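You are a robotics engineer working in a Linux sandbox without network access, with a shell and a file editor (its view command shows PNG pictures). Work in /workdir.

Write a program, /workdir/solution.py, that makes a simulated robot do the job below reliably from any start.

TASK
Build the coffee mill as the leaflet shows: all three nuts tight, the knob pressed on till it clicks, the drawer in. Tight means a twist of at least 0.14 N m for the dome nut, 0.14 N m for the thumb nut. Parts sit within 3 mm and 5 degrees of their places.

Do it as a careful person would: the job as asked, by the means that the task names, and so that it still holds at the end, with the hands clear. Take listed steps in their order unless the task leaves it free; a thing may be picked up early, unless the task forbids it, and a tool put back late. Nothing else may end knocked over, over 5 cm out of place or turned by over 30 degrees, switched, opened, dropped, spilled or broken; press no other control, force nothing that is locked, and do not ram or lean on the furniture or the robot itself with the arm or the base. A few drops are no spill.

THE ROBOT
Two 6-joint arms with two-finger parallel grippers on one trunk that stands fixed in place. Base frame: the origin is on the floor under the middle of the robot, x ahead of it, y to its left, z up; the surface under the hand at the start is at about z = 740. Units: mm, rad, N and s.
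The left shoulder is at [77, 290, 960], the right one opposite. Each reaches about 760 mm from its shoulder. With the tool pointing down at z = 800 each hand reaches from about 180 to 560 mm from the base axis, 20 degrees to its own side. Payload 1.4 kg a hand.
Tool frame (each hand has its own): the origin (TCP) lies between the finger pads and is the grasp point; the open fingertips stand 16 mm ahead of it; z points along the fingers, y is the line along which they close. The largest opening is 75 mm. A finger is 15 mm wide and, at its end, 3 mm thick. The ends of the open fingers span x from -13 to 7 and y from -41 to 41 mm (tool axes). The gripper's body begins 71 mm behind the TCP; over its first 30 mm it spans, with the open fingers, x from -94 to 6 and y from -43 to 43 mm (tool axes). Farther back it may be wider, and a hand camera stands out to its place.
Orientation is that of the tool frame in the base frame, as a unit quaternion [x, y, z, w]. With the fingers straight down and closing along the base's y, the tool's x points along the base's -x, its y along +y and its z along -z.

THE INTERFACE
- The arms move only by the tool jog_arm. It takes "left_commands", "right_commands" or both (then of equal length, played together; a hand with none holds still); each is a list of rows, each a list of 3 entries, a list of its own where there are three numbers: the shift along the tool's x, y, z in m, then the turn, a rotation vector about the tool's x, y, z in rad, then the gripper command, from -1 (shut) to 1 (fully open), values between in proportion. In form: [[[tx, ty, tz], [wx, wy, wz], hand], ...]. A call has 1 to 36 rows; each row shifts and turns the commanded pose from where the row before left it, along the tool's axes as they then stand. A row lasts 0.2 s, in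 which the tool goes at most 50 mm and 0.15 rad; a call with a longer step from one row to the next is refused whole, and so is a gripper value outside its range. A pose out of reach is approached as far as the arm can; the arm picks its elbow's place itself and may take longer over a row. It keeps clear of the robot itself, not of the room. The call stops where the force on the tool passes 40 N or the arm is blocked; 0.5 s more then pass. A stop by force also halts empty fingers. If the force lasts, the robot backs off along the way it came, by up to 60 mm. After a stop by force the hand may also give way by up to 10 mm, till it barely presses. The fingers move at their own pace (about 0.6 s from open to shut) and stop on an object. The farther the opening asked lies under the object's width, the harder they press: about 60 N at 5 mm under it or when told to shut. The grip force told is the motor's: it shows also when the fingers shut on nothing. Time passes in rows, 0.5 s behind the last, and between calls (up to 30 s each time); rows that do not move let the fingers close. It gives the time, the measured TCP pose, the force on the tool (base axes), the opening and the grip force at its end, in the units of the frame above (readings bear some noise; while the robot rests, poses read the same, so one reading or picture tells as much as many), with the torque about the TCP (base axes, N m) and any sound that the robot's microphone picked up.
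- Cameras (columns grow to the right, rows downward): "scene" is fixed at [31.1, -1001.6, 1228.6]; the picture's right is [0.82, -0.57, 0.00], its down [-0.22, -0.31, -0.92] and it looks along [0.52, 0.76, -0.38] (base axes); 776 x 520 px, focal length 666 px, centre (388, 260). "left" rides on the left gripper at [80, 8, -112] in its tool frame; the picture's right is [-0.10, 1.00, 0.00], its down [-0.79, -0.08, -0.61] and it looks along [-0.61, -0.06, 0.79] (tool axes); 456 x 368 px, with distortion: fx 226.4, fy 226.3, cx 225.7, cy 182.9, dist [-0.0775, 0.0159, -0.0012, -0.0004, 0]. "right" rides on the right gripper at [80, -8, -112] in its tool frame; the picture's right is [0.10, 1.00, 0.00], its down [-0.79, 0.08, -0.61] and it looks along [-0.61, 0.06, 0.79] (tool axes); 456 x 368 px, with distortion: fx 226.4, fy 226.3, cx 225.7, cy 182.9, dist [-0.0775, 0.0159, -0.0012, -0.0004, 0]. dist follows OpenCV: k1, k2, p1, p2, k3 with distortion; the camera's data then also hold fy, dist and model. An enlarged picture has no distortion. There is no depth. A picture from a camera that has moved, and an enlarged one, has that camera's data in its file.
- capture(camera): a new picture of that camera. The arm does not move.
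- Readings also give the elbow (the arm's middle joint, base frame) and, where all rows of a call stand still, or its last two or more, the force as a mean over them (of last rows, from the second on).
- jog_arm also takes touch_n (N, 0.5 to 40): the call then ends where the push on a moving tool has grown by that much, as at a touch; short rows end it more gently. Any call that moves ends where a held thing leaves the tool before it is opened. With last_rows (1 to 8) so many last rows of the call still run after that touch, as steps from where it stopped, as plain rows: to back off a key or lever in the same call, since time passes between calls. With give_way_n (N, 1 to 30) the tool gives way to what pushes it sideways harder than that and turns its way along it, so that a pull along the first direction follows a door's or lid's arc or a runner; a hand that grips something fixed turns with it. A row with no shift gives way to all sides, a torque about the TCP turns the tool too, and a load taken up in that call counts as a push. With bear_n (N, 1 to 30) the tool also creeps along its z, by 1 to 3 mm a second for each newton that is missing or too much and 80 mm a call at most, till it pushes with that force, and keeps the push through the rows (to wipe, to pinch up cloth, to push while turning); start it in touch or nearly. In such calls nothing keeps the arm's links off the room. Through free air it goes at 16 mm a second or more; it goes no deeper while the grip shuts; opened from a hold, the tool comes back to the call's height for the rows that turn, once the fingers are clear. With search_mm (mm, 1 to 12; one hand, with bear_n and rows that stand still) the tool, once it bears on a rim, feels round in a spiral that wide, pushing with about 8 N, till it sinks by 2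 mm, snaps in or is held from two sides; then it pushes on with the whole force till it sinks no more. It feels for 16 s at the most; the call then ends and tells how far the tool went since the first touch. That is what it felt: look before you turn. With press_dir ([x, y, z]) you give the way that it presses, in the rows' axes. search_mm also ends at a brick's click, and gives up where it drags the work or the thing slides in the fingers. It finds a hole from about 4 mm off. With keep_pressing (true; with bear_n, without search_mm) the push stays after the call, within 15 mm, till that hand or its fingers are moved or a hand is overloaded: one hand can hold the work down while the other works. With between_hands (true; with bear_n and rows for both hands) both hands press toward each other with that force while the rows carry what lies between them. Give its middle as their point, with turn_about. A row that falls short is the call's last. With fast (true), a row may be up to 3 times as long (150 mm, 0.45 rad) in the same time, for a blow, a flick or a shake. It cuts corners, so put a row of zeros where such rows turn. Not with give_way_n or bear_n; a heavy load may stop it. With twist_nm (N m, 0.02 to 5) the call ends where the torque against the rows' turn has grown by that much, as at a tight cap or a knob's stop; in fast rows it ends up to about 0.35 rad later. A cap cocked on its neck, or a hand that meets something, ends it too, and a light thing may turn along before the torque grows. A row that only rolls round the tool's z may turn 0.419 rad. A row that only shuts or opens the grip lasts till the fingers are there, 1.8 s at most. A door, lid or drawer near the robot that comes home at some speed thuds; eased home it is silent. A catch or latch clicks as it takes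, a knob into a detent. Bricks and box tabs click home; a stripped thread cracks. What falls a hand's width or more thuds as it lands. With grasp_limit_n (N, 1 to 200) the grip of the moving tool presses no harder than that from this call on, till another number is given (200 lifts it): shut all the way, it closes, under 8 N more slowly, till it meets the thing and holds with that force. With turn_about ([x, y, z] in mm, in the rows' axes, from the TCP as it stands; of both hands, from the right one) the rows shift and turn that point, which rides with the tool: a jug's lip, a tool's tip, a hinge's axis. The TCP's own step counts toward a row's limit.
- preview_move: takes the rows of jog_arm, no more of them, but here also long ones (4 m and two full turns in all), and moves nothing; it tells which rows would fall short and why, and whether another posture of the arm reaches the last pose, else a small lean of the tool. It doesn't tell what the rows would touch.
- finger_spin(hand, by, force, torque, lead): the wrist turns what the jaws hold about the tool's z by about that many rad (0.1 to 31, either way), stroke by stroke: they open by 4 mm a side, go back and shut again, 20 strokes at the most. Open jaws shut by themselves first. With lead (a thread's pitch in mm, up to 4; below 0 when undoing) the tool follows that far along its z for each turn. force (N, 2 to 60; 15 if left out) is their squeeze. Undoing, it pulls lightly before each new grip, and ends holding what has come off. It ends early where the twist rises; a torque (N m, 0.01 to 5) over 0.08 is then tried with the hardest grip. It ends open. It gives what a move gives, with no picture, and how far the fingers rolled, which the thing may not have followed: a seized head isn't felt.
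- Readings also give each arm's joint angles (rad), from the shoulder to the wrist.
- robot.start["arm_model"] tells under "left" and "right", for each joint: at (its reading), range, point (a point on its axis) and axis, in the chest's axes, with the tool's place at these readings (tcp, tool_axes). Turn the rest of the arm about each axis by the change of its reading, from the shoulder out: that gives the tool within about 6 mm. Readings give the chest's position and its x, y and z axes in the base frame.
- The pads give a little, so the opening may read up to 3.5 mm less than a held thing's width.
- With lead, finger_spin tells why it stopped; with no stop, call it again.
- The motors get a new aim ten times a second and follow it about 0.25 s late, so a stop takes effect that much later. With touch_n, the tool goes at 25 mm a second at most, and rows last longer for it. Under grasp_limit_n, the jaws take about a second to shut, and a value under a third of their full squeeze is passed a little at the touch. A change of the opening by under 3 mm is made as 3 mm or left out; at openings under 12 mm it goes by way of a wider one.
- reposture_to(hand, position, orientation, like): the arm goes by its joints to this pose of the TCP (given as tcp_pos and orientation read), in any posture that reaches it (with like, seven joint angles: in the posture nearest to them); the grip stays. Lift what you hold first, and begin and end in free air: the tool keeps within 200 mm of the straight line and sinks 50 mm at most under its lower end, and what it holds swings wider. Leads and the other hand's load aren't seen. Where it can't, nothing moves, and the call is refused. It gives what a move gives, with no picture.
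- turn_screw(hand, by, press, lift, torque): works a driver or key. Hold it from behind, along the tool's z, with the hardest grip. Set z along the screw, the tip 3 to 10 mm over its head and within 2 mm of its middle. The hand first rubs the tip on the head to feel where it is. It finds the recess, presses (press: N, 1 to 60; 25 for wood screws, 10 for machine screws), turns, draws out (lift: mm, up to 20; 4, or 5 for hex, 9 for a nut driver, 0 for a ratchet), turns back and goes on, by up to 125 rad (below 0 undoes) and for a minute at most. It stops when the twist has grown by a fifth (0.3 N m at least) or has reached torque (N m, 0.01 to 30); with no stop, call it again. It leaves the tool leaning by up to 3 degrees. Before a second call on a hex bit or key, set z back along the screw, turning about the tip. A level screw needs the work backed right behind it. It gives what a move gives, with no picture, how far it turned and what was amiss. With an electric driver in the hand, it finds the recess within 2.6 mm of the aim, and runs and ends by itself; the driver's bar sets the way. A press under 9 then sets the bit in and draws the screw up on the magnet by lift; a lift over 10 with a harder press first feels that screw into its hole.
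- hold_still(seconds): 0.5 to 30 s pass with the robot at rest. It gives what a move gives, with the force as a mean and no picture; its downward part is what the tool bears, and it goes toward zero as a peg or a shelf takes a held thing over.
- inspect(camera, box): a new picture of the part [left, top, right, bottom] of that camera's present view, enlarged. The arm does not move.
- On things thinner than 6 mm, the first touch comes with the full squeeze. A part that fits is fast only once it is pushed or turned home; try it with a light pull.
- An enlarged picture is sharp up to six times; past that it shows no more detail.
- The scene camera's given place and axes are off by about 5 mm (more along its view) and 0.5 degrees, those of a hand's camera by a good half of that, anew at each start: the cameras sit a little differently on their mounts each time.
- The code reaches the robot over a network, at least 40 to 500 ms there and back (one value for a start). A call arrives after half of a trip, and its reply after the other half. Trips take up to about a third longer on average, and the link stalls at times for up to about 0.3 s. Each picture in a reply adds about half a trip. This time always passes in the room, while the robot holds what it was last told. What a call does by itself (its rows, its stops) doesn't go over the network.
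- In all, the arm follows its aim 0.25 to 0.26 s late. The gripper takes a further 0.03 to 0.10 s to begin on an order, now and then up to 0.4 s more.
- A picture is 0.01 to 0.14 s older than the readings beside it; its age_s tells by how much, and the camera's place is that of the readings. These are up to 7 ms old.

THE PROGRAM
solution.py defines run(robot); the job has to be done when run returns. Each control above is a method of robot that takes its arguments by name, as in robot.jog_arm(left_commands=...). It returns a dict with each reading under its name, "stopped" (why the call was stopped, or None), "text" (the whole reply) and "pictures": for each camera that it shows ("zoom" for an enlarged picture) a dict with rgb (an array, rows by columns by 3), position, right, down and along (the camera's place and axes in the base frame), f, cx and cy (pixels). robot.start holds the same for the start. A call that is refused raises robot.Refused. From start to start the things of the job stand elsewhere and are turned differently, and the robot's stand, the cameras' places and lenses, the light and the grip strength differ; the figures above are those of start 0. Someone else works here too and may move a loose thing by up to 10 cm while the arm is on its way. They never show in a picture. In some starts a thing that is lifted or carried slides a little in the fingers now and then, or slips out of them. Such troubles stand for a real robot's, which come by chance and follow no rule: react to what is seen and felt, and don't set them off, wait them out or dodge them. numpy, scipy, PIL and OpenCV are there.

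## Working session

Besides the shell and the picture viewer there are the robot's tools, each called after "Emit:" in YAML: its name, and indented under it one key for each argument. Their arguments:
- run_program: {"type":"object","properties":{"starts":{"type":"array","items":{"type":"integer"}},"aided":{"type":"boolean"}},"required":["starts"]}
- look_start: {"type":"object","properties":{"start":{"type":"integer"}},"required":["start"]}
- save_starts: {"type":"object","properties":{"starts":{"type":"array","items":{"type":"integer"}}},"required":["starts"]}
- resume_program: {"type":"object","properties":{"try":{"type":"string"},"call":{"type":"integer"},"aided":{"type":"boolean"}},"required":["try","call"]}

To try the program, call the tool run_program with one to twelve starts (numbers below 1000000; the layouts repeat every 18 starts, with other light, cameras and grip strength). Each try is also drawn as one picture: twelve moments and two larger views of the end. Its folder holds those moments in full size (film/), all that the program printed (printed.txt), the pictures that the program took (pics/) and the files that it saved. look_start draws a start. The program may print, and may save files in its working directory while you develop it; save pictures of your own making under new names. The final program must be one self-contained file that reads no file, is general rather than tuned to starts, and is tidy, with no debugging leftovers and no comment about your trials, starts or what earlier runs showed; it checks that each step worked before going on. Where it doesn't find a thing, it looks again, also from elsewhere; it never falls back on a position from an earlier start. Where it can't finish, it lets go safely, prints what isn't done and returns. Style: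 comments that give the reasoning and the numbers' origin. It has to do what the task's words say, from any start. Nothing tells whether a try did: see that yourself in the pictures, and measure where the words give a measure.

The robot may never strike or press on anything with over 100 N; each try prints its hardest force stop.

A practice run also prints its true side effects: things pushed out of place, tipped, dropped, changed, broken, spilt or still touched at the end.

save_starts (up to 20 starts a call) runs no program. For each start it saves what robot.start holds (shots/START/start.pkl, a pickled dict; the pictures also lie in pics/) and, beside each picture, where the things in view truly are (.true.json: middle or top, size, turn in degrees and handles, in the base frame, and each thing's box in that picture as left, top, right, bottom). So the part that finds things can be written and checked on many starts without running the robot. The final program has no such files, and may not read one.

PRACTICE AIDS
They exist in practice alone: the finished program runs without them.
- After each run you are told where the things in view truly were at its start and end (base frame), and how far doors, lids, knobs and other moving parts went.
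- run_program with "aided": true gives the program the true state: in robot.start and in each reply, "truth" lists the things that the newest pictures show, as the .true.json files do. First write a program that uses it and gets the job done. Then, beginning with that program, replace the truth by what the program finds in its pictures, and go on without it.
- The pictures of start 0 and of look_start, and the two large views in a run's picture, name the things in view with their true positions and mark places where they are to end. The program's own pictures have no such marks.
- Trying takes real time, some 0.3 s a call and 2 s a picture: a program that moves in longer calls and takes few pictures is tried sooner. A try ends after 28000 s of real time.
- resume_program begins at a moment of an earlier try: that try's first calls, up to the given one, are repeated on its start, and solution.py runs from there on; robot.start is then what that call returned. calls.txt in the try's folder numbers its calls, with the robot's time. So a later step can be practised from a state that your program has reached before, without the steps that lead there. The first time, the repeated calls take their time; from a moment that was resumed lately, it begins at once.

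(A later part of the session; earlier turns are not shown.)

```bash
cd /workdir; cat src/26_parts.py src/30_arm.py
```

```text
# ---------------------------------------------------------------------------------------------
# The mill's parts and the gripper. All sizes were measured in enlarged pictures, in mm. A part's
# origin is at its foot and on its axis, and its z points up as in the finished mill.
# ---------------------------------------------------------------------------------------------

TOP = 88.0                          # of the box; its drawer opens towards -y
FLOOR = 12.5                        # of the drawer's opening
STUDS = [(54.2, 54.2), (-54.2, -54.2)]
EARS = [(76.7, 0), (-76.7, 0)]          # the holes in the hopper's arms
PIN = (85, 0)                       # on the crank, for the knob
FORWARD = rot(EX * np.pi / 2).T     # lays a turned body along -y

SHAPES = {
    "box": Shape(("brown", block(74, 74, (3.2, FLOOR))), ("brown", block(69.8, 69.8, (FLOOR, 78.5))),
                 ("brown", block(73, 73, (78.5, TOP))),
                 *[("steel", rod(3, TOP, 104, at)) for at in STUDS],
                 lines=[circle(20, TOP), rectangle(51, [-69.8], (FLOOR + 0.1, 54))]),
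    "spindle": Shape(("dark", rod(3, 0, 7.2)), ("dark", turned((14.7, 7.2), (7, 31.3))),
                     ("steel", rod(4.9, 31.3, 120.6)), ("steel", rod(4.3, 120.6, 128.5)),
                     ("steel", rod(2.8, 128.5, 134.5))),
    "ring burr": Shape(("dark", rod(19.2, 0, 20.8)), ("dark", rod(27, 20.8, 23.8)),
                       ("dark", turned((19.6, 23.8), (19.6, 31.5), (18.6, 33))),
                       lines=[circle(16, 33)]),
    "hopper": Shape(("red", rod(26, 4, 14)), ("red", turned((26, 14), (42.6, 36), (42.6, 44.6))),
                    ("red", rod(10.1, 32.5, 63)), ("red", block(70, 10, (2, 7))),
                    *[("red", rod(11.8, 0, 8, at)) for at in EARS],
                    lines=[circle(39.6, 44.6), circle(5.5, 63),
                           *[circle(3.7, 8, at) for at in EARS]]),
    "thumb nut": Shape(("brass", rod(10.9, 0.8, 11)), lines=[circle(10.5, 12), circle(3.4, 12)]),
    "lid": Shape(("brass", rod(44.1, 0, 1.7)), ("brass", rod(15.5, 5.7, 16)),
                 lines=[circle(10.6, 16)]),
    "sleeve": Shape(("black", rod(8.9, 0, 12)), lines=[circle(5.8, 11.8)]),
    "setting ring": Shape(("steel", rod(17.2, 0.7, 7.3)), lines=[circle(16.6, 8), circle(5.65, 7.3)]),
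    "crank": Shape(("black", block(10.9, 10.9, (0, 7.8))), ("black", block((10.9, 77), 6, (1, 7.2))),
                   ("black", rod(10.6, 0, 8.2, PIN)), ("steel", rod(2.9, 8.2, 24, PIN)),
                   lines=[rectangle(3.9, 3.9, [7.8])]),
    "dome nut": Shape(("steel", rod(10.9, 0.8, 9.6)), ("steel", turned((9, 11), (6.6, 16), (1, 18)))),
    "knob": Shape(("wood", rod(9.1, 0, 18)),
                  ("wood", turned((9.1, 18), (15, 23), (15, 33.5), (13, 36.5), (6.5, 39)))),
    "drawer": Shape(("wood", block(48, (0, 116), (0, 34))), ("brown", block(55.5, (-8, 0), (0, 41))),
                    ("steel", rod(8.7, 18, 28.5, (0, 20)) @ FORWARD),
                    ("steel", rod(3.5, 8, 18, (0, 20)) @ FORWARD),
                    lines=[rectangle(44, (4, 112), [34])]),
    "stand": Shape(("wood", rod(28, 0, 12)), lines=[circle(4, 12)]),
    # Details of the box and of the spindle that are measured by themselves.
    "stud": Shape(("steel", rod(2.9, 96.5, 104))),
    "square": Shape(("steel", block(3.55, 3.55, (120.6, 128.5)))),
}

TIP = 16.0                          # the fingertips stand so far ahead of the TCP


@lru_cache(maxsize=None)
def gripper(opening, whole=False):
    """The hand in its tool frame, whole with the camera. The fingers are triangles that widen away from the camera."""
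    inner = opening / 2
    levels = [block((back, 6), (inner, inner + thick), [z]) for back, thick, z in
              [(-6, 3, TIP), (-31, 8, -12), (-58, 15, -33), (-96, 21, -47), (-96, 24, -71)]]
    fingers = [np.vstack(levels[k:k + 2]) * [1, side, 1] for k in range(4) for side in (1, -1)]
    body = [block((-96, 7), 46, (-95, -60)), block((-78, -10), 34, (-210, -95))]
    camera = [block((68, 102), 24, (-140, -98)), block((-10, 68), 20, (-140, -120))]
    return Shape(*[("black", corners) for corners in fingers + body + whole * camera])


def fingertips(opening):
    """The fingers' ends exactly as the hand camera sees them; only their outer edges count."""
    end = np.vstack([block(5.75, (0.05, 2.9), [15.5]), block((-27.5, 5.75), [0.05], [-12.5]),
                     [[5.75, 7.9, -12.5], [-27.5, 5.9, -12.5]]]) + [0, opening / 2, 0]
    shape = Shape(("black", end), ("black", end * [1, -1, 1]))
    real = np.any(shape.ends[..., 2] > 0, 1)
    shape.ends, shape.sides, shape.sharp = shape.ends[real], shape.sides[real], ~real[real]
    return shape


# ---------------------------------------------------------------------------------------------
# The arms
# ---------------------------------------------------------------------------------------------

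class Chain:
    """An arm's kinematics as the robot tells them: a turning base, three joints that bend in one
    plane, a wrist that swings sideways, and the roll."""

    JOINTS = [0, 1, 3, 4, 5, 6]     # the third of the seven listed joints is locked

    def __init__(self, start, side):
        model = start["arm_model"][side]
        chest = np.array(start["chest position"])
        self.zero = np.array(model["at"])[self.JOINTS]
        self.low, self.high = np.array(model["range"])[self.JOINTS].T
        self.pivots = np.array(model["point"])[self.JOINTS] + chest
        self.axes = unit(np.array(model["axis"])[self.JOINTS])
        self.tool = pose(model["tcp"] + chest,
                         Rotation.from_matrix(np.transpose(model["tool_axes"])).as_matrix())
        self.twists = np.zeros((6, 4, 4))
        self.twists[:, :3, :3] = np.cross(np.eye(3), self.axes[:, None])
        self.twists[:, :3, 3] = np.cross(self.pivots, self.axes)
        self.base = self.pivots[0]
        self.sense = np.sign(self.axes[0, 2])       # which way the base joint counts
        along = np.linalg.lstsq(np.c_[self.axes[5], -self.axes[4]],
                                self.pivots[4] - self.pivots[5], rcond=None)[0][0]
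        self.wrist = apply(inv(self.tool), self.pivots[5] + along * self.axes[5])  # last two meet
        self.shoulder = np.array([norm((self.pivots[1] - self.base)[:2]), self.pivots[1, 2]])
        self.lengths = norm(np.diff([*self.pivots[1:4], apply(self.tool, self.wrist)], axis=0))
        self.origin = np.zeros(6)
        self.origin = self.zero - self.solve(self.tool)

    def links(self, q):
        """How the base and each link have moved (7 poses), for one set of angles or an array."""
        angles = (q - self.zero)[..., None, None]
        steps = (np.eye(4) + np.sin(angles) * self.twists
                 + (1 - np.cos(angles)) * (self.twists @ self.twists))
        links = [np.broadcast_to(np.eye(4), steps[..., 0, :, :].shape)]
        for j in range(6):
            links.append(links[-1] @ steps[..., j, :, :])
        return np.stack(links, -3)

    def frames(self, q):
        """The tool's pose, and each joint's axis and pivot."""
        links = self.links(q)
        R, t = links[..., :6, :3, :3], links[..., :6, :3, 3]
        return (links[..., 6, :, :] @ self.tool, np.einsum("...ij,...j->...i", R, self.axes),
                np.einsum("...ij,...j->...i", R, self.pivots) + t)

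    def forward(self, q):
        return self.links(q)[..., 6, :, :] @ self.tool

    def jacobian(self, q):
        T, axes, pivots = self.frames(q)
        return lever(axes, pivots, T[:3, 3])

    def solve(self, T):
        """Joint angles, elbow up, for a pose or an array of poses; NaN where out of reach."""
        wrist = T[..., :3, :3] @ self.wrist + T[..., :3, 3]
        flat = wrist[..., :2] - self.base[:2]
        yaw = np.arctan2(flat[..., 1], flat[..., 0])
        out = np.stack([np.cos(yaw), np.sin(yaw), 0 * yaw], -1)
        left = np.cross(EZ, out)
        x, z = T[..., :3, 0], T[..., :3, 2]
        lean = np.arctan2(np.sum(z * out, -1), -z[..., 2])
        swing = np.arcsin(np.clip(np.sum(z * left, -1), -1, 1))
        back = -out * np.cos(lean)[..., None] - EZ * np.sin(lean)[..., None]
        roll = np.arctan2(np.sum(np.cross(back, x) * z, -1), np.sum(back * x, -1))
        upper, fore, last = self.lengths
        r = norm(flat) - self.shoulder[0] - last * np.sin(lean)
        h = wrist[..., 2] - self.shoulder[1] + last * np.cos(lean)
        span = np.hypot(r, h)
        with np.errstate(invalid="ignore"):
            bend = np.arccos((span ** 2 - upper ** 2 - fore ** 2) / (2 * upper * fore))
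        stoop = np.arctan2(r, h) - np.arctan2(fore * np.sin(bend), upper + fore * np.cos(bend))
        return self.origin + np.stack([self.sense * yaw, stoop, bend, np.pi - lean - stoop - bend,
                                       -self.sense * swing, self.sense * roll], -1)

    def margin(self, q):
        """How far the joints are from their stops. With the elbow within 0.38 rad of straight, the
        hand wanders by centimetres from its readings, so that counts as a stop."""
        room = np.minimum(q - self.low, self.high - q)
        room[..., 2] = np.minimum(room[..., 2], q[..., 2] - self.origin[2] - 0.38)
        return np.nan_to_num(room.min(-1), nan=-1.0)


class Drift:
    """Learns how the hand's true pose differs from its readings: a Gaussian process over joint
    offsets, sag, backlash and a crooked base, with a smooth rest. The sizes of these terms were
    measured with the hand cameras."""

    OFFSETS = np.array([0.003, 0.01, 0.003, 0.04, 0.03, 0.04])      # rad
    SAG = np.array([0, 0.0016, 0, 0.025, 0.026, 0])                 # rad per N m of a 1 kg hand
    BACKLASH = np.array([0.0023, 0.0008, 0, 0.0002, 0.0003, 0.0012])
    REST = np.diag(np.square([0.35] * 3 + [0.001] * 3))
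    NOISE = np.diag(np.square([0.2] * 3 + [0.0007] * 3))

    def __init__(self, chain):
        self.chain = chain
        self.samples = []
        self.weights = None

    def features(self, q, slack):
        """The usual error of the tool's pose, and its change for one sigma of each unknown."""
        T, axes, pivots = self.chain.frames(q)
        tcp = T[:3, 3]
        J = lever(axes, pivots, tcp)
        torques = np.sum(axes * np.cross(apply(T, (-40, 0, -120)) - pivots, -9.81e-3 * EZ), -1)
        usual = torques * self.SAG - slack * self.BACKLASH
        return J @ usual, np.hstack([
            J * self.OFFSETS, J * torques * self.SAG / 3, J * slack * (self.BACKLASH / 4 + 0.0003),
            np.eye(6)[:, :3] * [10, 2.5, 2.5], lever(np.eye(3), pivots[0], tcp) * [0.004, 0.017, 0.008],
            lever(T[:3, :3].T, tcp, tcp) * 0.004, np.vstack([T[:3, :3], np.zeros((3, 3))]) * 0.4])

    def nearness(self, a, b):
        return np.exp(-np.sum((a[:, None] - b[None]) ** 2, -1) / (2 * 0.35 ** 2))

    def covariance(self, qs, features):
        stacked = np.vstack(features)
        return (stacked @ stacked.T + np.kron(self.nearness(qs, qs), self.REST)
                + np.kron(np.eye(len(qs)), self.NOISE))

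    def learn(self, q, slack, error, covariance):
        usual, features = self.features(q, slack)
        self.samples.append((q, features, error - usual, covariance))
        if len(self.samples) > 50:          # keep the wide-ranging first ones and the latest
            del self.samples[12]
        qs, features, errors, covariances = zip(*self.samples)
        self.qs = np.array(qs)
        gains = np.linalg.solve(self.covariance(self.qs, features) + block_diag(*covariances),
                                np.concatenate(errors))
        self.weights = np.vstack(features).T @ gains
        self.rests = gains.reshape(-1, 6) @ self.REST

    def error(self, q, slack):
        usual, features = self.features(q, slack)
        if self.weights is None:
            return usual
        return usual + features @ self.weights + self.nearness(q[None], self.qs)[0] @ self.rests


class Arm:
    """One arm, moved to true poses in spite of its soft joints.

    Each joint sticks until its command is a friction band ahead of it. So commands are led by that
    band in the direction each joint has to go. The robot takes only relative rows, so the command
    it holds is tracked here, and corrected, like the band, by how far the joints really went.
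    The joints' figures were measured by moving them to and fro, with and without a load."""

    BAND = np.array([0.006, 0.021, 0.017, 0.014, 0.015, 0.017])     # rad, typical lag of each joint
    SCATTER = np.array([0.003, 0.006, 0.006, 0.004, 0.003, 0.004])  # rad, from stick and slip
    STIFFNESS = np.array([80, 80, 70, 10, 10, 10]) * 1000.0         # N mm per rad
    PULSE = np.array([1.0, 1.0, 1.0, 1.7, 1.7, 1.7])    # extra height of a pulse for each rad to go
    OPEN = 75.0
    load_point = np.zeros(3)        # where the load acts, in the tool's frame

    def __init__(self, robot, side):
        self.robot, self.side = robot, side
        self.chain = Chain(robot.start, side)
        self.drift = Drift(self.chain)
        self.slack = np.zeros(6)        # the side each joint's backlash is on, -1 to 1
        self.opening = self.OPEN        # as commanded, in mm
        self.read(robot.start)
        self.command = self.q.copy()
        self.lift = np.zeros(6)         # what is added to the command to bear the load
        self.band = self.BAND.copy()
        self.breakaway = 1.2 * np.c_[self.BAND, self.BAND]          # backwards, forwards
        self.doubt = np.array([np.diag([b / 2, b / 6]) ** 2 for b in self.BAND])    # command, band
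        self.mount = inv(self.told) @ View(robot.start["pictures"][side]).given     # of the camera
        self.bias = np.zeros(6)         # what the last picture adds to the drift, here and now
        self.held = None                # the thing in the fingers
        self.hold = None                # its pose in the tool's frame
        self.load = 0.0                 # N that the arm bears, or below 0 presses down with

    def read(self, reply):
        def value(name):
            return reply[f"{self.side}_{name}"]

        self.reply = reply
        self.q = np.array(value("joint angles"))[Chain.JOINTS]
        told = pose(value("tcp_pos"), Rotation.from_quat(value("orientation")).as_matrix())
        # Angles and pose are both rounded, so each counts by the size of its steps.
        scale = 1 / np.array([0.15] * 3 + [0.002] * 3)
        self.q += np.linalg.lstsq(
            np.vstack([self.chain.jacobian(self.q) * scale[:, None], np.eye(6) / 0.002]),
            np.r_[change_between(self.chain.forward(self.q), told) * scale, np.zeros(6)], None)[0]
        self.told = self.chain.forward(self.q)
        self.width = value("grip_width")
        self.force, self.torque = np.array(value("wrist_force")), np.array(value("wrist_torque"))

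    @property
    def T(self):
        """The tool's true pose."""
        return self.true_pose(self.q)

    def true_pose(self, q):
        return nudged(self.chain.forward(q), self.drift.error(q, self.slack) + self.bias)

    def angles(self, T, margin=0.02):
        """The joint readings at which the tool truly stands at T."""
        q = self.chain.solve(T)
        if np.isnan(q).any():
            q = self.chain.solve(shifted(T, 15 * unit(self.chain.pivots[1] - T[:3, 3])))
        for _ in range(3):
            if np.isnan(q).any():
                break
            q = q + np.linalg.solve(self.chain.jacobian(q), change_between(self.true_pose(q), T))
        if self.chain.margin(q) < margin:
            raise Trouble(f"a pose is out of the {self.side} arm's reach")
        return q

    def reaches(self, T):
        """Whether the tool truly gets to T, with something to spare for a correction."""
        try:
            self.angles(T, 0.06)
        except Trouble:
            return False
        return True

    def levers(self, q, point):
        """How a point of the tool, given in its frame, moves with each joint (3 x 6)."""
        T, axes, pivots = self.chain.frames(q)
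        return lever(axes, pivots, apply(T, point))[:3]

    def lift_at(self, q):
        return self.load * self.levers(q, self.load_point)[2] / self.STIFFNESS

    def lost_track(self):
        """After a stop the command is only known to be nearby."""
        self.command, self.lift = self.q.copy(), np.zeros(6)
        self.doubt[:, 0, 0] = (1.5 * self.BAND) ** 2
        self.doubt[:, 0, 1] = self.doubt[:, 1, 0] = 0

    def rows(self, commands, pace):
        """Rows through the joint commands, split where a step would be over the limits."""
        q = self.command + self.lift
        rows, at = [], self.chain.forward(q)
        grip = float(np.clip(2 * self.opening / self.OPEN - 1, -1, 1))
        for goal in commands:
            whole = inv(at) @ self.chain.forward(goal)
            count = int(max(norm(whole[:3, 3]) / 45, norm(rotvec(whole[:3, :3])) / 0.135) / pace) + 1
            for part in np.linspace(q, goal, count + 1)[1:]:
                to = self.chain.forward(part)
                step = inv(at) @ to
                rows.append([(step[:3, 3] / 1000).tolist(), rotvec(step[:3, :3]).tolist(), grip])
                at = to
            q = goal
        return rows

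    def play(self, commands, free=True, **options):
        """Command the joints through a list of angles; gives why the robot stopped, or None.

        With free, the arm touches nothing, so its lag tells of the command and the band."""
        lifts = np.array([self.lift_at(q) for q in commands])
        commands = np.clip(commands + lifts, self.chain.low + 0.002, self.chain.high - 0.002) - lifts
        rows, start = self.rows(commands + lifts, 3 if options.get("fast") else 1), self.q
        for first in range(0, len(rows), 36):
            self.read(self.robot.jog_arm(**{f"{self.side}_commands": rows[first:first + 36]},
                                         **options))
            if self.reply["stopped"]:
                break
        expected, way = start, np.zeros(6)
        for command in commands:
            step = np.clip(expected, command - self.band, command + self.band) - expected
            expected, way = expected + step, np.where(step != 0, np.sign(step), way)
        moved = self.q - start
        far = np.abs(commands - start).max(0) > 2.5 * self.band + 0.01
        self.slack = np.where(far, way, np.clip(self.slack + moved / 0.0015, -1, 1))
        self.lift = lifts[-1]
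        if self.reply["stopped"] or "out of reach" in self.reply["text"]:
            self.lost_track()
            return self.reply["stopped"] or "out of reach"
        self.doubt[:, 0, 0] += (0.002 * np.abs(commands[-1] - self.command).max()) ** 2 + 0.0004 ** 2
        self.command = commands[-1].copy()
        if free:
            self.learn_lag(commands, expected, way, moved)
        return None

    def learn_lag(self, commands, expected, way, moved):
        """A Kalman filter for each joint on its command and its band."""
        for j in range(6):
            sign = way[j] or (np.sign(moved[j]) if abs(moved[j]) > 0.003 else 0)
            if not sign:
                continue
            if not way[j]:          # it slipped although its command seemed inside the band
                expected[j] = sign * ((sign * commands[:, j]).max() - self.band[j])
            h, P = np.array([1.0, -sign]), self.doubt[j]
            gain = P @ h / (h @ P @ h + self.SCATTER[j] ** 2)
            correction = gain * (self.q[j] - expected[j])
            self.command[j] += correction[0]
            self.band[j] = np.clip(self.band[j] + correction[1], *self.BAND[j] * np.array([0.5, 1.6]))
            self.doubt[j] = P - np.outer(gain, h @ P) + np.diag([0, (self.BAND[j] / 80) ** 2])

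    def bear(self, load):
        """Take up a weight, or below 0 press down, by degrees: at once it would count as blocked."""
        for self.load in np.linspace(self.load, load, int(abs(load - self.load) / 3) + 2)[1:]:
            stopped = self.play([self.command], False)
        return stopped

    def push(self, force):
        """Press down with a force and let up again, all in one call; gives whether it clicked."""
        extra = -force * self.levers(self.q, self.load_point)[2] / self.STIFFNESS
        self.play([self.command + part * extra for part in
                   (0.2, 0.4, 0.6, 0.75, 0.9, 1, 1, 1, 1, 0.75, 0.5, 0.25, 0)], False)
        return "click" in self.reply["text"]

    def led(self, path):
        """The commands that drag the joints along a path."""
        path = np.array(path)
        ahead = path[np.minimum(np.arange(len(path)) + 1, len(path) - 1)]
        behind = np.vstack([self.q, self.q, path])[:len(path)]
        return path + self.band * np.clip((ahead - behind) / 0.002, -1, 1)

    def follow(self, path, **options):
        """Go along a path of joint angles, one a row, then ease the joints so they don't creep."""
        commands = self.led(path)
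        rest = path[-1] + 0.2 * (commands[-1] - path[-1])
        return self.play([*commands, commands[-1], commands[-1], rest], **options)

    def line_to(self, T, speed):
        """Joint angles along a straight line to T, at a speed in mm/s."""
        start = self.T
        change = change_between(start, T)
        count = int(max(norm(change[:3]), 200 * norm(change[3:])) / (0.2 * speed)) + 1
        return [self.angles(nudged(start, change * (i + 1) / count), 0.0) for i in range(count)]

    def arc_to(self, start, centre, angle, step, lead=0.0):
        """Joint angles for turning from the pose start about a vertical axis, as on a thread."""
        parts = gently(int(abs(angle) / step) + 3)
        return [self.angles(pose(centre + EZ * lead * angle * part / (2 * np.pi), rot(EZ * angle * part))
                            @ shifted(start, -centre), 0.0) for part in parts]

    def sweep_to(self, stations, pace=1.0):
        """Joint angles through the stations, gently started and ended."""
        stations = np.array([self.q, *stations])
        fine = np.vstack([self.q] + [np.linspace(a, b, 9)[1:]
                                     for a, b in zip(stations, stations[1:])])
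        poses = self.chain.forward(fine)
        changes = np.array([change_between(a, b) for a, b in zip(poses, poses[1:])])
        # In rows, at a little under the 50 mm and 0.15 rad that a row may take.
        cost = np.r_[0, np.cumsum(np.maximum(norm(changes[:, :3]) / 42,
                                             norm(changes[:, 3:]) / 0.125) + 1e-6)] / pace
        at = gently(int(cost[-1]) + 3) * cost[-1]
        return np.transpose([np.interp(at, cost, column) for column in fine.T])

    def nudge(self, steps):
        """Move joints by a few mrad. Pulled steadily, a joint breaks loose with a jump of about
        10 mrad; a short pulse past its breakaway lag moves it less."""
        way = np.sign(steps) * (np.abs(steps) > 0.0008)
        index, start = (np.arange(6), (way > 0).astype(int)), self.q
        peak = start + way * (self.breakaway[index] + self.PULSE * np.abs(steps))
        self.play([np.where(way, peak, self.command), np.where(way, start + steps, self.command)], False)
        short = way * (steps - (self.q - start))
        stuck = short > 0.7 * np.abs(steps)
        self.breakaway[index] += np.where(stuck, 0.003, np.clip(0.6 * self.PULSE * short, -0.005, 0.003))
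        self.breakaway = np.clip(self.breakaway, 0.3 * self.BAND[:, None], 2.5 * self.BAND[:, None])

    def steps_to(self, point, target):
        """The steps of shoulder and wrist that take a point of the tool to a target nearby."""
        steps, joints = np.zeros(6), [1, 3, 4]
        steps[joints] = np.linalg.solve(self.levers(self.q, point)[:, joints],
                                        target - apply(self.T, point))
        return steps

    def inch(self, T, point, turn):
        """One nudge towards T: with all joints if the tool is askew by about turn, else with three."""
        askew = norm(change_between(self.T, T)[3:]) > 0.85 * turn
        self.nudge(self.angles(T) - self.q if askew else self.steps_to(point, apply(T, point)))

    def settle(self, T, within=1.2, point=(0, 0, 0), turn=0.018, tries=8):
        """Bring the tool to T, until the given point of it is within so many mm."""
        for _ in range(tries):
            miss = norm(apply(T, point) - apply(self.T, point))
            if miss < within and norm(change_between(self.T, T)[3:]) < turn:
                return True
            if miss > 6:
                self.follow([self.angles(T)])
            else:
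                self.inch(T, point, turn)
        return False

    def creep(self, T, point, turn=0.025):
        """Lower the tool to T in small steps that keep the given point of it in line."""
        lowest, stuck = np.inf, 0
        for _ in range(40):
            miss = apply(self.T, point) - apply(T, point)
            if miss[2] < 0.5:
                return True
            if miss[2] < lowest - 0.3:
                lowest, stuck, breakaway = miss[2], 0, self.breakaway.copy()
            if stuck == 5:
                break
            down = np.interp(norm(miss[:2]), [0.4, 1.2], [2.0, 0.7]) + 0.4 * stuck
            self.inch(shifted(T, max(miss[2] - down, 0) * EZ), point, turn)
            stuck += 1
        self.breakaway = breakaway          # it wasn't friction that held the joints
        return False
```

```bash
cd /workdir; cat src/40_eyes.py src/50_plan.py
```

```text
# ---------------------------------------------------------------------------------------------
# Looking
# ---------------------------------------------------------------------------------------------

class Eyes:
    """Takes pictures and puts them into the table's frame."""

    def __init__(self, robot):
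        self.robot = robot
        self.map = TableMap()
        self.scene = View(robot.start["pictures"]["scene"])

    def enlarged(self, camera, wide, points, margin=0.0, most=6.0):
        """An enlarged picture round the points, from a camera that hasn't moved since wide."""
        pixels = wide.project(np.reshape(points, (-1, 3)))
        middle = (pixels.min(0) + pixels.max(0)) / 2
        size = np.ptp(pixels, axis=0) + 2 * margin * wide.scale_at(np.mean(points, 0))
        half = wide.size * np.clip((size / wide.size).max(), 1 / most, 1) / 2
        middle = np.clip(middle, half, wide.size - half)
        box = [int(round(v)) for v in (*(middle - half), *(middle + half))]
        view = View(self.robot.inspect(camera=camera, box=box)["pictures"]["zoom"])
        view.T = wide.T @ inv(wide.given) @ view.given
        if wide.blind.any():
            grid = np.stack(np.meshgrid(*(np.arange(0, n + 3, 4) for n in view.size)), -1)
            covered = sample(wide.blind.astype(np.float32),
                             wide.project(view.eye + 100 * view.rays(grid)))
            view.blind = cv2.warpAffine(covered, np.array([[4.0, 0, 0], [0, 4.0, 0]]),
                                        tuple(map(int, view.size))) > 0.5
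        return view

    def scene_tiles(self):
        """Enlarged pictures of all of the table that the scene camera sees."""
        area = self.map.coarse[12:100:2, 12:-12:2].reshape(-1, 3)
        pixels = self.scene.project(area)
        inside = self.scene.shows(pixels, 0)
        area, pixels = area[inside], pixels[inside]
        cell = np.floor(3 * (pixels - pixels.min(0)) / (np.ptp(pixels, axis=0) + 1)) @ [1, 3]
        return [self.enlarged("scene", self.scene, area[cell == k], 25, 3.5)
                for k in range(9) if np.sum(cell == k) > 20]

    def capture(self, arm):
        view = View(self.robot.capture(camera=arm.side)["pictures"][arm.side])
        self.place(view, arm, arm.T)
        return view

    @staticmethod
    def place(view, arm, tool):
        view.T = tool @ arm.mount
        covered = gripper(round(arm.width)).draw(np.zeros(view.blind.shape, np.uint8), tool, view)
        view.blind = cv2.dilate(covered, np.ones((3, 3), np.uint8)) > 0

    def look(self, arm):
        """A picture from the hand, which also refreshes the knowledge of the hand's true pose."""
        view = self.capture(arm)
        covariance = self.map.locate(view, 6)
        if covariance is None:
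            covariance = self.map.locate(view, 25)
        view.located = covariance is not None
        if view.located:
            if arm.held is None:    # a load bends the arm, and that must not be learnt
                self.teach(arm, view, arm.q, arm.slack, covariance)
            arm.bias = arm.bias + change_between(arm.T, view.T @ inv(arm.mount))
        return view

    @staticmethod
    def teach(arm, view, q, slack, covariance):
        tool = view.T @ inv(arm.mount)
        carry = np.hstack([np.eye(6)[:, :3], lever(np.eye(3), view.eye, tool[:3, 3])])
        arm.drift.learn(q, slack, change_between(arm.chain.forward(q), tool),
                        carry @ covariance @ carry.T)

    def find_mount(self, arm):
        """Measure where the camera sits on the hand, by where it sees the open fingers."""
        wide = self.capture(arm)
        wide.T, wide.blind[:] = arm.mount, False
        view = self.enlarged(arm.side, wide, [[0, 45, 10], [0, -45, 10]], 10)
        T, borne = fit(fingertips(arm.width), np.eye(4), [view], 3 * np.eye(6)[:, :3], 9)
        if borne > 0.75:
            arm.mount = inv(T) @ arm.mount
        return borne > 0.75

    def calibrate(self, tiles, shots):
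        """Find the true poses of the scene camera and of the shots (arm, view, angles, slack).

        Every two pictures must agree on the table's grain. That leaves the shift, turn and scale
        of the whole open, and these follow from the arms' readings."""
        views = [self.scene] + [view for _, view, _, _ in shots]
        mounts = [np.eye(4)] + [arm.mount for arm, *_ in shots]
        guesses = [view.T @ inv(mount) for view, mount in zip(views, mounts)]
        doubts = [np.diag(np.square([6.0] * 3 + [0.009] * 3))]     # of the scene camera, as told
        for arm, group in groupby(shots, lambda shot: shot[0]):
            _, _, qs, slacks = zip(*group)
            doubts.append(arm.drift.covariance(
                np.array(qs), [arm.drift.features(*state)[1] for state in zip(qs, slacks)]))
        prior = np.linalg.inv(block_diag(*doubts))
        errors = np.zeros((len(views), 6))

        def camera(k, change=0):
            return nudged(guesses[k], errors[k] + change) @ mounts[k]

        for search in (60, 8):
            grains = [self.map.blend(tiles)] + [self.map.grain_of(view)[0] for view in views[1:]]
            pairs = []
            for i, j in combinations(range(len(views)), 2):
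                in_j, in_i = self.map.match(grains[j], grains[i], search)
                if len(in_i) >= 8:
                    pairs.append((i, j, views[i].project(in_i), views[j].project(in_j)))
            for tolerance in np.geomspace(search, search / 14, 5):
                H, pull = prior.copy(), prior @ errors.ravel()
                for i, j, in_i, in_j in pairs:
                    miss, J = slopes(lambda d: views[j].project(
                        views[i].on_level(in_i, T=camera(i, d[:6])), camera(j, d[6:])) - in_j,
                        np.tile(POSE_STEPS, 2))
                    index = np.r_[6 * i:6 * i + 6, 6 * j:6 * j + 6]
                    square, side = normal_equations(miss, J, tolerance)
                    H[np.ix_(index, index)] += square
                    pull[index] += side
                errors -= np.linalg.solve(H, pull).reshape(-1, 6)
            for k, view in enumerate(views):
                view.T = camera(k)
            for tile in tiles:
                tile.T = self.scene.T @ inv(self.scene.given) @ tile.given
        self.map.survey(tiles + views[1:])
        for arm, view, q, slack in shots:
            covariance = self.map.locate(view, 4)
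            if covariance is not None:
                self.teach(arm, view, q, slack, covariance)


# ---------------------------------------------------------------------------------------------
# Things, grasps, and room to move
# ---------------------------------------------------------------------------------------------

class Thing:
    seat = None                     # its pose on the box, once it is fitted

    def __init__(self, name, T):
        self.name, self.T = name, T

    @property
    def shape(self):
        return SHAPES[self.name]

    @property
    def middle(self):
        return apply(self.T, self.shape.middle)


LYING = {"spindle": np.radians(95), "knob": np.radians(76)}     # these come to rest on their sides
ALIKE = {"box": 1, "hopper": 2, "crank": 1, "drawer": 1}        # turns that look the same; else round
WEIGHT = {"box": 7.5, "hopper": 2.5, "ring burr": 1.4, "spindle": 0.9, "lid": 1.0, "drawer": 0.8,
          "crank": 0.6, "setting ring": 0.45, "thumb nut": 0.3, "dome nut": 0.35}   # N, as the arm feels them


@lru_cache(maxsize=None)
def resting(name):
    """A part's pose at rest on the plane z = 0, with its middle over the origin."""
    shape, R = SHAPES[name], rot(EX * LYING.get(name, 0.0))
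    lowest = (shape.corners @ R.T)[:, 2].min() if name in LYING else 0.0
    return pose([*-(R @ shape.middle)[:2], -lowest], R)


def turns(count):
    return np.array([pose(R=rot(EZ * 2 * np.pi * k / count)) for k in range(count)])


class Grasp:
    """A hold on a resting part, round the vertical through a point of the part.

    The fingers reach down to the height low, and lean towards the heading (in degrees)."""

    def __init__(self, name, point, low, towards, lean, width, spare=9.0, cost=0.0, fitted=False):
        rest, towards, lean = np.eye(4) if fitted else resting(name), np.radians(towards), np.radians(lean)
        R = hand_axes(towards, lean)
        # This point of the pads has the most pad round it; the finger's corner lies deeper.
        pad = np.array([2 * np.sin(lean), 0, TIP - 3])
        deeper = (6 - abs(pad[0])) * abs(np.sin(lean)) + 3 * np.cos(lean)
        self.T = inv(rest) @ pose([*apply(rest, point)[:2], low + deeper] - R @ pad, R)
        self.name, self.width, self.cost = name, width, cost
        self.opening = min(round(width + 2 * spare), Arm.OPEN)


def round_grasps(name, low, width, leans=(0, 15, 30, 40, 47), spare=9.0):
    return [Grasp(name, (0, 0, 0), low, 0, lean, width, spare, abs(lean) / 30) for lean in leans]


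AXIS = (0, 0, 0)
GRASPS = {
    # One finger in the hole and one outside: the box is too wide for the jaws.
    "box": [Grasp("box", 46.5 * heading(np.radians(side)), TOP - 9, side + way, lean, 53.7,
                  cost=lean / 45)
            for side in (0, 90, 180, 270) for way in (90, -90) for lean in (0, 15, 30, 40, 48)],
    # Slanting towards the lower end, so that the hand slants from above once the part is upright.
    "spindle": [Grasp("spindle", (0, 0, 98), 1.5, towards, lean, 9.8, cost=abs(lean - 42) / 30)
                for towards, leans in ((90, (0, 20, 35, 45)), (-90, (0, 20, 35, 45))) for lean in leans],
    "knob": [Grasp("knob", (0, 0, 28), 7, towards, lean, 30, cost=abs(lean - 42) / 30)
             for towards, leans in ((-90, (0, 20, 35, 45)), (90, (0, 20, 35, 45))) for lean in leans],
    "ring burr": round_grasps("ring burr", 26.5, 39.2, (-15, 0, 20, 35, 45)),
    "hopper": [Grasp("hopper", AXIS, 49, towards, lean, 20.2, cost=lean / 45)
               for towards in range(0, 180, 30) for lean in (0, 15, 30, 45, 55, 62)],
    "thumb nut": round_grasps("thumb nut", 3, 21.5, spare=7),
    "lid": round_grasps("lid", 5, 31),
    "sleeve": round_grasps("sleeve", 2, 17.8),
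    "setting ring": round_grasps("setting ring", 1.5, 34),
    "dome nut": round_grasps("dome nut", 2, 21.5, spare=7),
    "crank": [Grasp("crank", (30, 0, 0), 1.2, towards, lean, 12, cost=lean / 45)
              for towards in (0, 180) for lean in (0, 15, 30, 45)],
    "drawer": [Grasp("drawer", point, low, towards + way, lean, width, 7, cost=lean / 45)
               for point, low, towards, width in [((0, -4, 0), 30.5, 0, 8), ((46, 45, 0), 20, 90, 4),
                                                  ((-46, 45, 0), 20, 90, 4), ((0, 114, 0), 20, 0, 4)]
               for way in (0, 180) for lean in (0, 15, 30, 45)],
}


class Bench:
    """What stands on the table, and where the hands can go between it."""

    ROOMY = 10.0                    # mm; more room than this makes nothing safer

    def __init__(self, arms):
        self.arms = arms
        self.things = []

    def named(self, name):
        return [thing for thing in self.things if thing.name == name]

    def room(self, shape, T, but=()):
        return min([shape.gap(T, thing.shape, thing.T) for thing in self.things if thing not in but],
                   default=np.inf)

    def solids(self, but=(), looking=None, whole=True):
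        """The things and the hands, but for the one that is looking, as (shape, pose)."""
        return ([(thing.shape, thing.T) for thing in self.things if thing not in but]
                + [(gripper(round(arm.width), whole), arm.T) for arm in self.arms if arm is not looking])

    def headroom(self, arm, tools):
        """The least room round a hand and its load at each pose, also over the table."""
        others = self.solids([arm.held], arm)
        for tool in tools:
            bodies = [(gripper(round(arm.opening), True), tool)]
            if arm.held:
                bodies.append((arm.held.shape, tool @ arm.hold))
            yield min(min(apply(T, shape.knots)[:, 2].min() - TABLE,
                          *(shape.gap(T, *other) for other in others)) for shape, T in bodies)

    def route(self, arm, goal):
        """Joint stations to the goal. Raising the shoulder lifts the hand over what is in the way."""
        least = min(17 + 2 * arm.load, *self.headroom(arm, map(arm.true_pose, (arm.q, goal)))) - 2
        for lifts in sorted(product((0, 0.15, 0.3, 0.5, 0.75), repeat=2), key=sum):
            stations = [arm.q - np.eye(6)[1] * lifts[0], goal - np.eye(6)[1] * lifts[1], goal]
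            tools = map(arm.true_pose, arm.sweep_to(stations, 0.6))
            if all(room >= least for room in self.headroom(arm, tools)):
                return stations
        raise Trouble(f"the {arm.side} hand finds no free way")

    def holds(self, arm, thing, places, grasps, approach):
        """For each grasp that works on the thing at one of the places: its cost and that place.

        The hand has to reach the part there, and also after the shift approach."""
        tools = places[None] @ np.array([grasp.T for grasp in grasps])[:, None]
        before = tools + (pose(approach) - np.eye(4))
        margins = np.minimum(*(arm.chain.margin(arm.chain.solve(T)) for T in (tools, before)))
        # The readings are off by a few degrees, so the joints need that much to spare.
        costs = np.where(margins > 0.07, 0.1 / np.clip(margins, 0.07, 0.35), np.inf)
        costs += 0.1 * np.abs(np.nan_to_num(arm.chain.solve(tools)[..., 5]))
        found = {}
        for grasp, row, poses in zip(grasps, costs, tools):
            hand = gripper(grasp.opening, True)
            best = (np.inf, None)
            for k in np.argsort(row):
                if row[k] >= best[0]:
                    break
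                corners = apply(poses[k], hand.knots)[:, 2] - TABLE
                if corners.min() < -1 or corners[hand.knots[:, 2] < -40].min() < 6:
                    continue
                room = min(self.room(hand, shifted(poses[k], part * approach), [thing])
                           for part in (0, 0.3))
                if room > 1.5 and arm.reaches(poses[k]) and arm.reaches(shifted(poses[k], approach)):
                    cost = row[k] + max(self.ROOMY / room - 1, 0) / 2
                    best = min(best, (cost, places[k]), key=lambda entry: entry[0])
            if best[1] is not None:
                found[grasp] = best
        return found
```

```bash
cd /workdir; cat src/60_hands.py src/68_seats.py src/70_job.py
```

```text
# ---------------------------------------------------------------------------------------------
# Handling things
# ---------------------------------------------------------------------------------------------

PARK = np.array([-1.3, 0.1, 1.6, 1.4, 1.57, 0])     # an arm swung out to its side
SURVEY = np.array([(-0.8, 0.05, 1.7, 1.45, 1.57, 0.2), (-0.6, 0.65, 1.1, 1.25, 1.45, 0.6),
                   (0, 0.75, 0.95, 1.25, 1.7, -0.5), (0.45, 0.7, 1.0, 1.25, 1.57, 0.2),
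                   (0.9, 0.25, 1.6, 1.4, 1.4, 0.4), (0.3, 0.0, 1.75, 1.45, 1.7, -0.6),
                   (0.1, 0.4, 1.4, 1.35, 1.57, 1.4)])
STANDING = np.diag([6, 6, 0, 0, 0, 0.08])[:, [0, 1, 5]]     # how a thing on the table may be off


class Hands:
    """Both arms, with the eyes that guide them."""

    HOVER = 40 * EZ                 # over a grasp, where the hand stops to look
    SWEEP = 135.0                   # mm round the TCP that a turning hand needs, and some to spare
    ELBOW_ROOM = 50.0               # mm beside the box, for the hand to take a thing there

    def __init__(self, robot):
        self.robot = robot
        self.site = None                # where the mill is built
        self.left, self.right = self.arms = [Arm(robot, side) for side in ("left", "right")]
        self.eyes = Eyes(robot)
        self.bench = Bench(self.arms)

    def survey(self):
        """Look over the table from many places; gives the pictures."""
        for arm in self.arms:
            arm.follow(arm.sweep_to([PARK]))
        self.eyes.scene = View(self.robot.capture(camera="scene")["pictures"]["scene"])
        tiles, shots = self.eyes.scene_tiles(), []
        for arm in self.arms:
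            found = False
            for q in SURVEY:
                arm.follow(arm.sweep_to([q]))
                found = found or self.eyes.find_mount(arm)
                shots.append((arm, self.eyes.capture(arm), arm.q, arm.slack))
            arm.follow(arm.sweep_to([PARK]))
        for arm, view, q, slack in shots:
            self.eyes.place(view, arm, nudged(arm.chain.forward(q), arm.drift.error(q, slack)))
        self.eyes.calibrate(tiles, shots)
        return tiles + [view for _, view, _, _ in shots]

    # Moving

    def travel(self, arm, q):
        stopped = arm.follow(arm.sweep_to(self.bench.route(arm, q), 0.6 if arm.load > 3 else 1))
        self.carry(arm)
        if stopped:
            raise Trouble(f"the {arm.side} arm was stopped on its way ({stopped})")

    def go(self, arm, T):
        for other in self.arms:
            if other is not arm and other.held is None:
                self.park(other)
        arm.bias = np.zeros(6)
        self.travel(arm, arm.angles(T))

    def park(self, arm):
        if abs(arm.q[0] - PARK[0]) > 0.1:
            arm.bias = np.zeros(6)
            self.travel(arm, PARK)

    def slide(self, arm, T, speed=60, **options):
        stopped = arm.follow(arm.line_to(T, speed), **options)
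        self.carry(arm)
        return stopped

    def carry(self, arm):
        if arm.held:
            arm.held.T = arm.T @ arm.hold

    def grip(self, arm, opening, **options):
        arm.opening = opening
        arm.play([arm.command] * 3, False, **options)

    # Seeing

    def close_up(self, arm, wide, points):
        return self.eyes.enlarged(arm.side, wide, points, 8)

    def refit(self, thing, views, freedom, reach, part_of=None):
        """Correct a thing's pose by the views; gives the share of its outline that they bear out."""
        blockers = [(shape, T) for shape, T in self.bench.solids([thing, part_of], whole=False)
                    if shape.distance(T, thing.middle) < 200]
        T, borne = fit(thing.shape, thing.T, views, freedom, reach, blockers)
        self.note("refit", thing, T, borne, views, blockers)
        if borne > 0.3:
            thing.T = T
        return borne

    def note(self, *what):
        pass

    def in_hand(self, arm):
        """How a held thing may be off: the pads centre it, but it may slide and pivot between them."""
        axes = arm.T[:3, :3]
        return np.hstack([np.vstack([axes * [2, 0.4, 2], np.zeros((3, 3))]),
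                          lever(axes.T, apply(arm.T, (0, 0, 11)), arm.held.T[:3, 3]) * [0.01, 0.03, 0.01]])

    def watch(self, arm, point, but):
        """Bring the other hand's camera to where it sees the point across the first one's view."""
        other, = (each for each in self.arms if each is not arm)
        other.opening = Arm.OPEN
        home = np.arctan2(*(other.chain.base - point)[1::-1])
        first = unit((apply(arm.T, arm.mount[:3, 3]) - point)[:2])
        probes = point + block(9, 9, (-6, 10))
        solids, options = self.bench.solids(but, other), []
        for swing, slope, distance in product(np.radians([0, -20, 20, -40, 40]), np.radians([20, 30, 40]),
                                              (270, 330, 390)):
            way = heading(home + swing)
            eye = point + distance * (way * np.cos(slope) + EZ * np.sin(slope))
            # So leaned, the camera looks straight at the point and has much table below it.
            R = hand_axes(home + swing + np.pi, np.radians(53) - slope)
            tool = pose(eye - R @ other.mount[:3, 3], R)
            aside = norm((apply(tool, gripper(Arm.OPEN).knots) - point)[:, :2]).min()
            if other.chain.margin(other.chain.solve(tool)) > 0.15 and aside > self.SWEEP:
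                hidden = np.any([shape.hides(T, probes, eye) for shape, T in solids], 0).mean()
                options.append((2 * hidden + (way[:2] @ first) ** 2 + abs(swing) / 4 + slope / 2
                                + distance / 600, tool))
        for _, tool in sorted(options, key=lambda option: option[0]):
            if min(self.bench.headroom(other, [tool])) > 25:
                other.bias = np.zeros(6)
                self.travel(other, other.angles(tool))
                return other
        return None

    # Picking up and putting down

    def options(self, thing, places, approach, arms, grasps):
        return {(arm, grasp): (cost + grasp.cost / 2, place) for arm in arms
                for grasp, (cost, place) in self.bench.holds(arm, thing, places, grasps, approach).items()}

    @staticmethod
    def best(picks, drops):
        """The cheapest grasp that serves at both ends: cost, arm, grasp, and the two places."""
        return min(((picks[key][0] + drops[key][0], *key, picks[key][1], drops[key][1])
                    for key in picks if key in drops), key=lambda way: way[0], default=None)

    def spots(self, thing):
        """Free places on the table for a thing, the handiest for the left arm first."""
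        grid = self.eyes.map.coarse[::4, ::4].reshape(-1, 3)
        size = norm(apply(resting(thing.name), thing.shape.knots)[:, :2]).max()
        reach = norm((grid - self.left.chain.base)[:, :2])
        cost = np.abs(reach - 380) + 0.15 * norm(grid - thing.middle)
        cost[self.eyes.map.inside(grid) < 0.6 * size + 25] = np.inf
        for other in self.bench.things:
            if other is not thing:
                room = other.shape.distance(other.T, grid + [0, 0, 8]) - size
                cost += np.where(room < 10, np.inf, 2 * np.maximum(45 - room, 0))
        if self.site is not None and thing.name != "box":
            cost[SHAPES["box"].distance(self.site, grid + [0, 0, 8]) < size + self.ELBOW_ROOM] = np.inf
        return grid[[k for k in np.argsort(cost) if cost[k] < np.inf]]

    def relay(self, thing, picks, drops):
        """A way to set a thing down where it can be taken in one of the grasps that drops needs."""
        alike = turns(ALIKE.get(thing.name, 24))
        plain = thing.name not in ALIKE and thing.name not in LYING
        spots = [self.site[:3, 3]] if thing.name == "box" else self.spots(thing)[:120]

        def choice(offers, places):
            found = {}
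            for arm in self.arms:
                grasps = sorted((g for a, g in offers if a is arm), key=lambda g: offers[arm, g][0])
                if grasps:
                    found |= self.options(thing, places, self.HOVER, [arm], grasps[:8])
            return found

        ways = []
        for spot in spots:
            for turn in turns(1 if plain else 12):
                places = pose(spot) @ turn @ resting(thing.name) @ alike
                first = self.best(picks, choice(picks, places))
                second = first and self.best(choice(drops, places), drops)
                if second and self.bench.room(thing.shape, places[0], [thing]) > 8:
                    ways.append((first[0] + second[0], *first[1:]))
            if len(ways) >= (3 if plain else 8):
                break
        return min(ways, key=lambda way: way[0], default=None)

    def fetch(self, thing, goals, approach, arms, grasps=None):
        """Take a thing so that one of the arms can bring it to one of the goals; gives both."""
        grasps = grasps or GRASPS[thing.name]
        for _ in range(6):
            drops = self.options(thing, goals, approach, arms, grasps)
            picks = self.options(thing, thing.T @ turns(ALIKE.get(thing.name, 24)), self.HOVER,
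                                 self.arms, GRASPS[thing.name])
            way = self.best(picks, drops)
            direct = way is not None
            way = way or self.relay(thing, picks, drops)
            self.note("plan", thing, len(picks), len(drops), direct, way)
            if way is None:
                raise Trouble(f"no grasp was found for the {thing.name}")
            _, arm, grasp, thing.T, goal = way
            if self.pick(arm, thing, grasp):
                if direct:
                    return arm, goal
                self.put_down(arm, goal)
        raise Trouble(f"the {thing.name} could not be picked up")

    def move_aside(self, thing):
        picks = self.options(thing, thing.T @ turns(ALIKE.get(thing.name, 24)), self.HOVER,
                             self.arms, GRASPS[thing.name])
        way = self.relay(thing, picks, {(self.left, g): (g.cost, None) for g in GRASPS[thing.name]})
        self.note("plan", thing, len(picks), 0, False, way)
        if way is not None:
            _, arm, grasp, thing.T, goal = way
            if self.pick(arm, thing, grasp):
                self.put_down(arm, goal)

    def take(self, arm, thing, grasp, freedom=STANDING):
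        """Close the fingers on a thing; gives whether they hold it as meant."""
        arm.opening, arm.grasp = grasp.opening, grasp
        self.go(arm, shifted(thing.T @ grasp.T, self.HOVER))
        view = self.close_up(arm, self.eyes.look(arm), apply(thing.T, thing.shape.knots))
        if self.refit(thing, [view], freedom, 5) < 0.3:
            raise Trouble(f"the {thing.name} is not where it was")
        tool = thing.T @ grasp.T
        self.slide(arm, shifted(tool, 14 * EZ))
        arm.settle(shifted(tool, 14 * EZ), 3)
        self.slide(arm, tool, 25)
        arm.settle(tool, 1.3, (0, 0, TIP))
        self.grip(arm, 0)
        self.note("shut", arm, tool)
        if abs(arm.width + 1.8 - grasp.width) > 3:
            self.grip(arm, grasp.opening)
            self.slide(arm, shifted(arm.T, self.HOVER))
            return False
        # The fingers have pushed it to their middle.
        across = arm.T[:3, 1]
        thing.T = shifted(thing.T, across * (across @ (arm.T - tool)[:3, 3]))
        arm.held, arm.hold = thing, inv(arm.T) @ thing.T
        arm.load_point = apply(arm.hold, thing.shape.middle)
        return True

    def pick(self, arm, thing, grasp):
        if not self.take(arm, thing, grasp):
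            return False
        above = shifted(arm.T, self.HOVER)
        arm.bear(WEIGHT.get(thing.name, 0.1))
        self.note("borne", arm, above)
        self.slide(arm, above, free=False)
        self.note("lifted", arm, above)
        arm.settle(above, 7, turn=0.06, tries=3)
        return True

    def check_hold(self, arm, views):
        self.carry(arm)
        borne = self.refit(arm.held, views, self.in_hand(arm), 3)
        arm.hold = inv(arm.T) @ arm.held.T
        return borne

    def put_down(self, arm, goal):
        thing = arm.held
        self.go(arm, shifted(goal @ inv(arm.hold), self.HOVER))
        self.eyes.look(arm)
        tool = goal @ inv(arm.hold)
        self.slide(arm, shifted(tool, 8 * EZ), free=False)
        arm.settle(shifted(tool, 8 * EZ), 3)
        self.slide(arm, shifted(tool, -1 * EZ), 20, free=False)
        self.note("down", arm, tool)
        self.release(arm)
        thing.T = shifted(goal, (thing.T - goal)[:3, 3] * [1, 1, 0])
        self.slide(arm, shifted(arm.T, self.HOVER))
        wide = self.eyes.look(arm)
        self.refit(thing, [wide], STANDING, 6)

    def release(self, arm):
        arm.bear(0)
        self.carry(arm)
        self.grip(arm, arm.grasp.opening)
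        arm.held = None


# ---------------------------------------------------------------------------------------------
# The finished mill: heights over the table
# ---------------------------------------------------------------------------------------------

SEATS = {"spindle": 50.5, "ring burr": 67.2, "hopper": TOP, "thumb nut": 96.0, "lid": 132.6,
         "sleeve": 151.0, "setting ring": 163.0, "crank": 171.0, "dome nut": 179.0, "knob": 179.0}
SPINDLE_TOP = 185.0
STUD_TOP = 104.0
SHOULDERS = 16.0                    # under its tip the spindle steps out twice within so many mm
BOSS = 32.5                         # where the hopper's bore begins, over its foot


def seats_of(name, count=24, yaw=0.0):
    return pose(SEATS[name] * EZ, rot(EZ * yaw)) @ turns(count)


PITCH = 1.0                         # mm a turn, of all three threads
LOOSE = 36                          # an opening that clears a nut by 7 mm a side
TIGHT = 0.3                         # N m: twice what is asked, as the reading is good to 0.05 or so
PIN_LENGTH = 16.0

STEADY = [Grasp("crank", (*PIN, 0), 11, 180 + aside, lean, 5.8, 13, abs(aside) / 40 + (85 - lean) / 20, True)
          for aside in range(-60, 61, 15) for lean in (65, 75, 85)]
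# At this lean the wrist stands straight over the fingertips, so pressing doesn't bend it.
PRESS = Grasp("knob", AXIS, 22, 0, 10, 30, fitted=True)


# ---------------------------------------------------------------------------------------------
# The job
# ---------------------------------------------------------------------------------------------

class Job(Hands):
    """The leaflet's steps. The left hand builds; the right one passes things, watches and holds."""

    def part(self, name):
        return min(self.bench.named(name), key=lambda thing: thing.seat is not None)

    def in_the_way(self, site):
        box = SHAPES["box"]
        return [thing for thing in self.bench.things if thing.name != "box"
                and box.gap(site, thing.shape, thing.T) < (5 if thing.name == "stand" else 0.7 * self.ELBOW_ROOM)]

    def choose_site(self):
        """Near enough to spin the nuts from straight above, with both studs equally far away."""
        options, base = [], self.left.chain.base
        for reach, bearing in product(range(330, 411, 10), np.radians(range(-50, 11, 3))):
            site = upright(*(base + reach * heading(bearing))[:2], TABLE, bearing - 3 * np.pi / 4)
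            if self.eyes.map.inside(apply(site, block(75, 75, [0]))).min() < 8:
                continue
            things = self.in_the_way(site)
            if not any(thing.name == "stand" for thing in things):
                options.append((len(things) + max(reach - 380, 0) / 12 + abs(reach - 365) / 100
                                + max(site[1, 3] - 130, 0) / 50, site))
        if not options:
            raise Trouble("there is no room for the mill within reach")
        return min(options, key=lambda option: option[0])[1]

    def set_box(self):
        box = self.part("box")
        self.site = self.choose_site()
        self.note("site", self.site, [thing.name for thing in self.in_the_way(self.site)])
        for _ in range(3):
            for thing in self.in_the_way(self.site):
                self.move_aside(thing)
        if self.in_the_way(self.site):
            raise Trouble("no room could be made for the mill")
        self.put_down(*self.fetch(box, self.site[None], self.HOVER, self.arms))
        self.site = box.T
```

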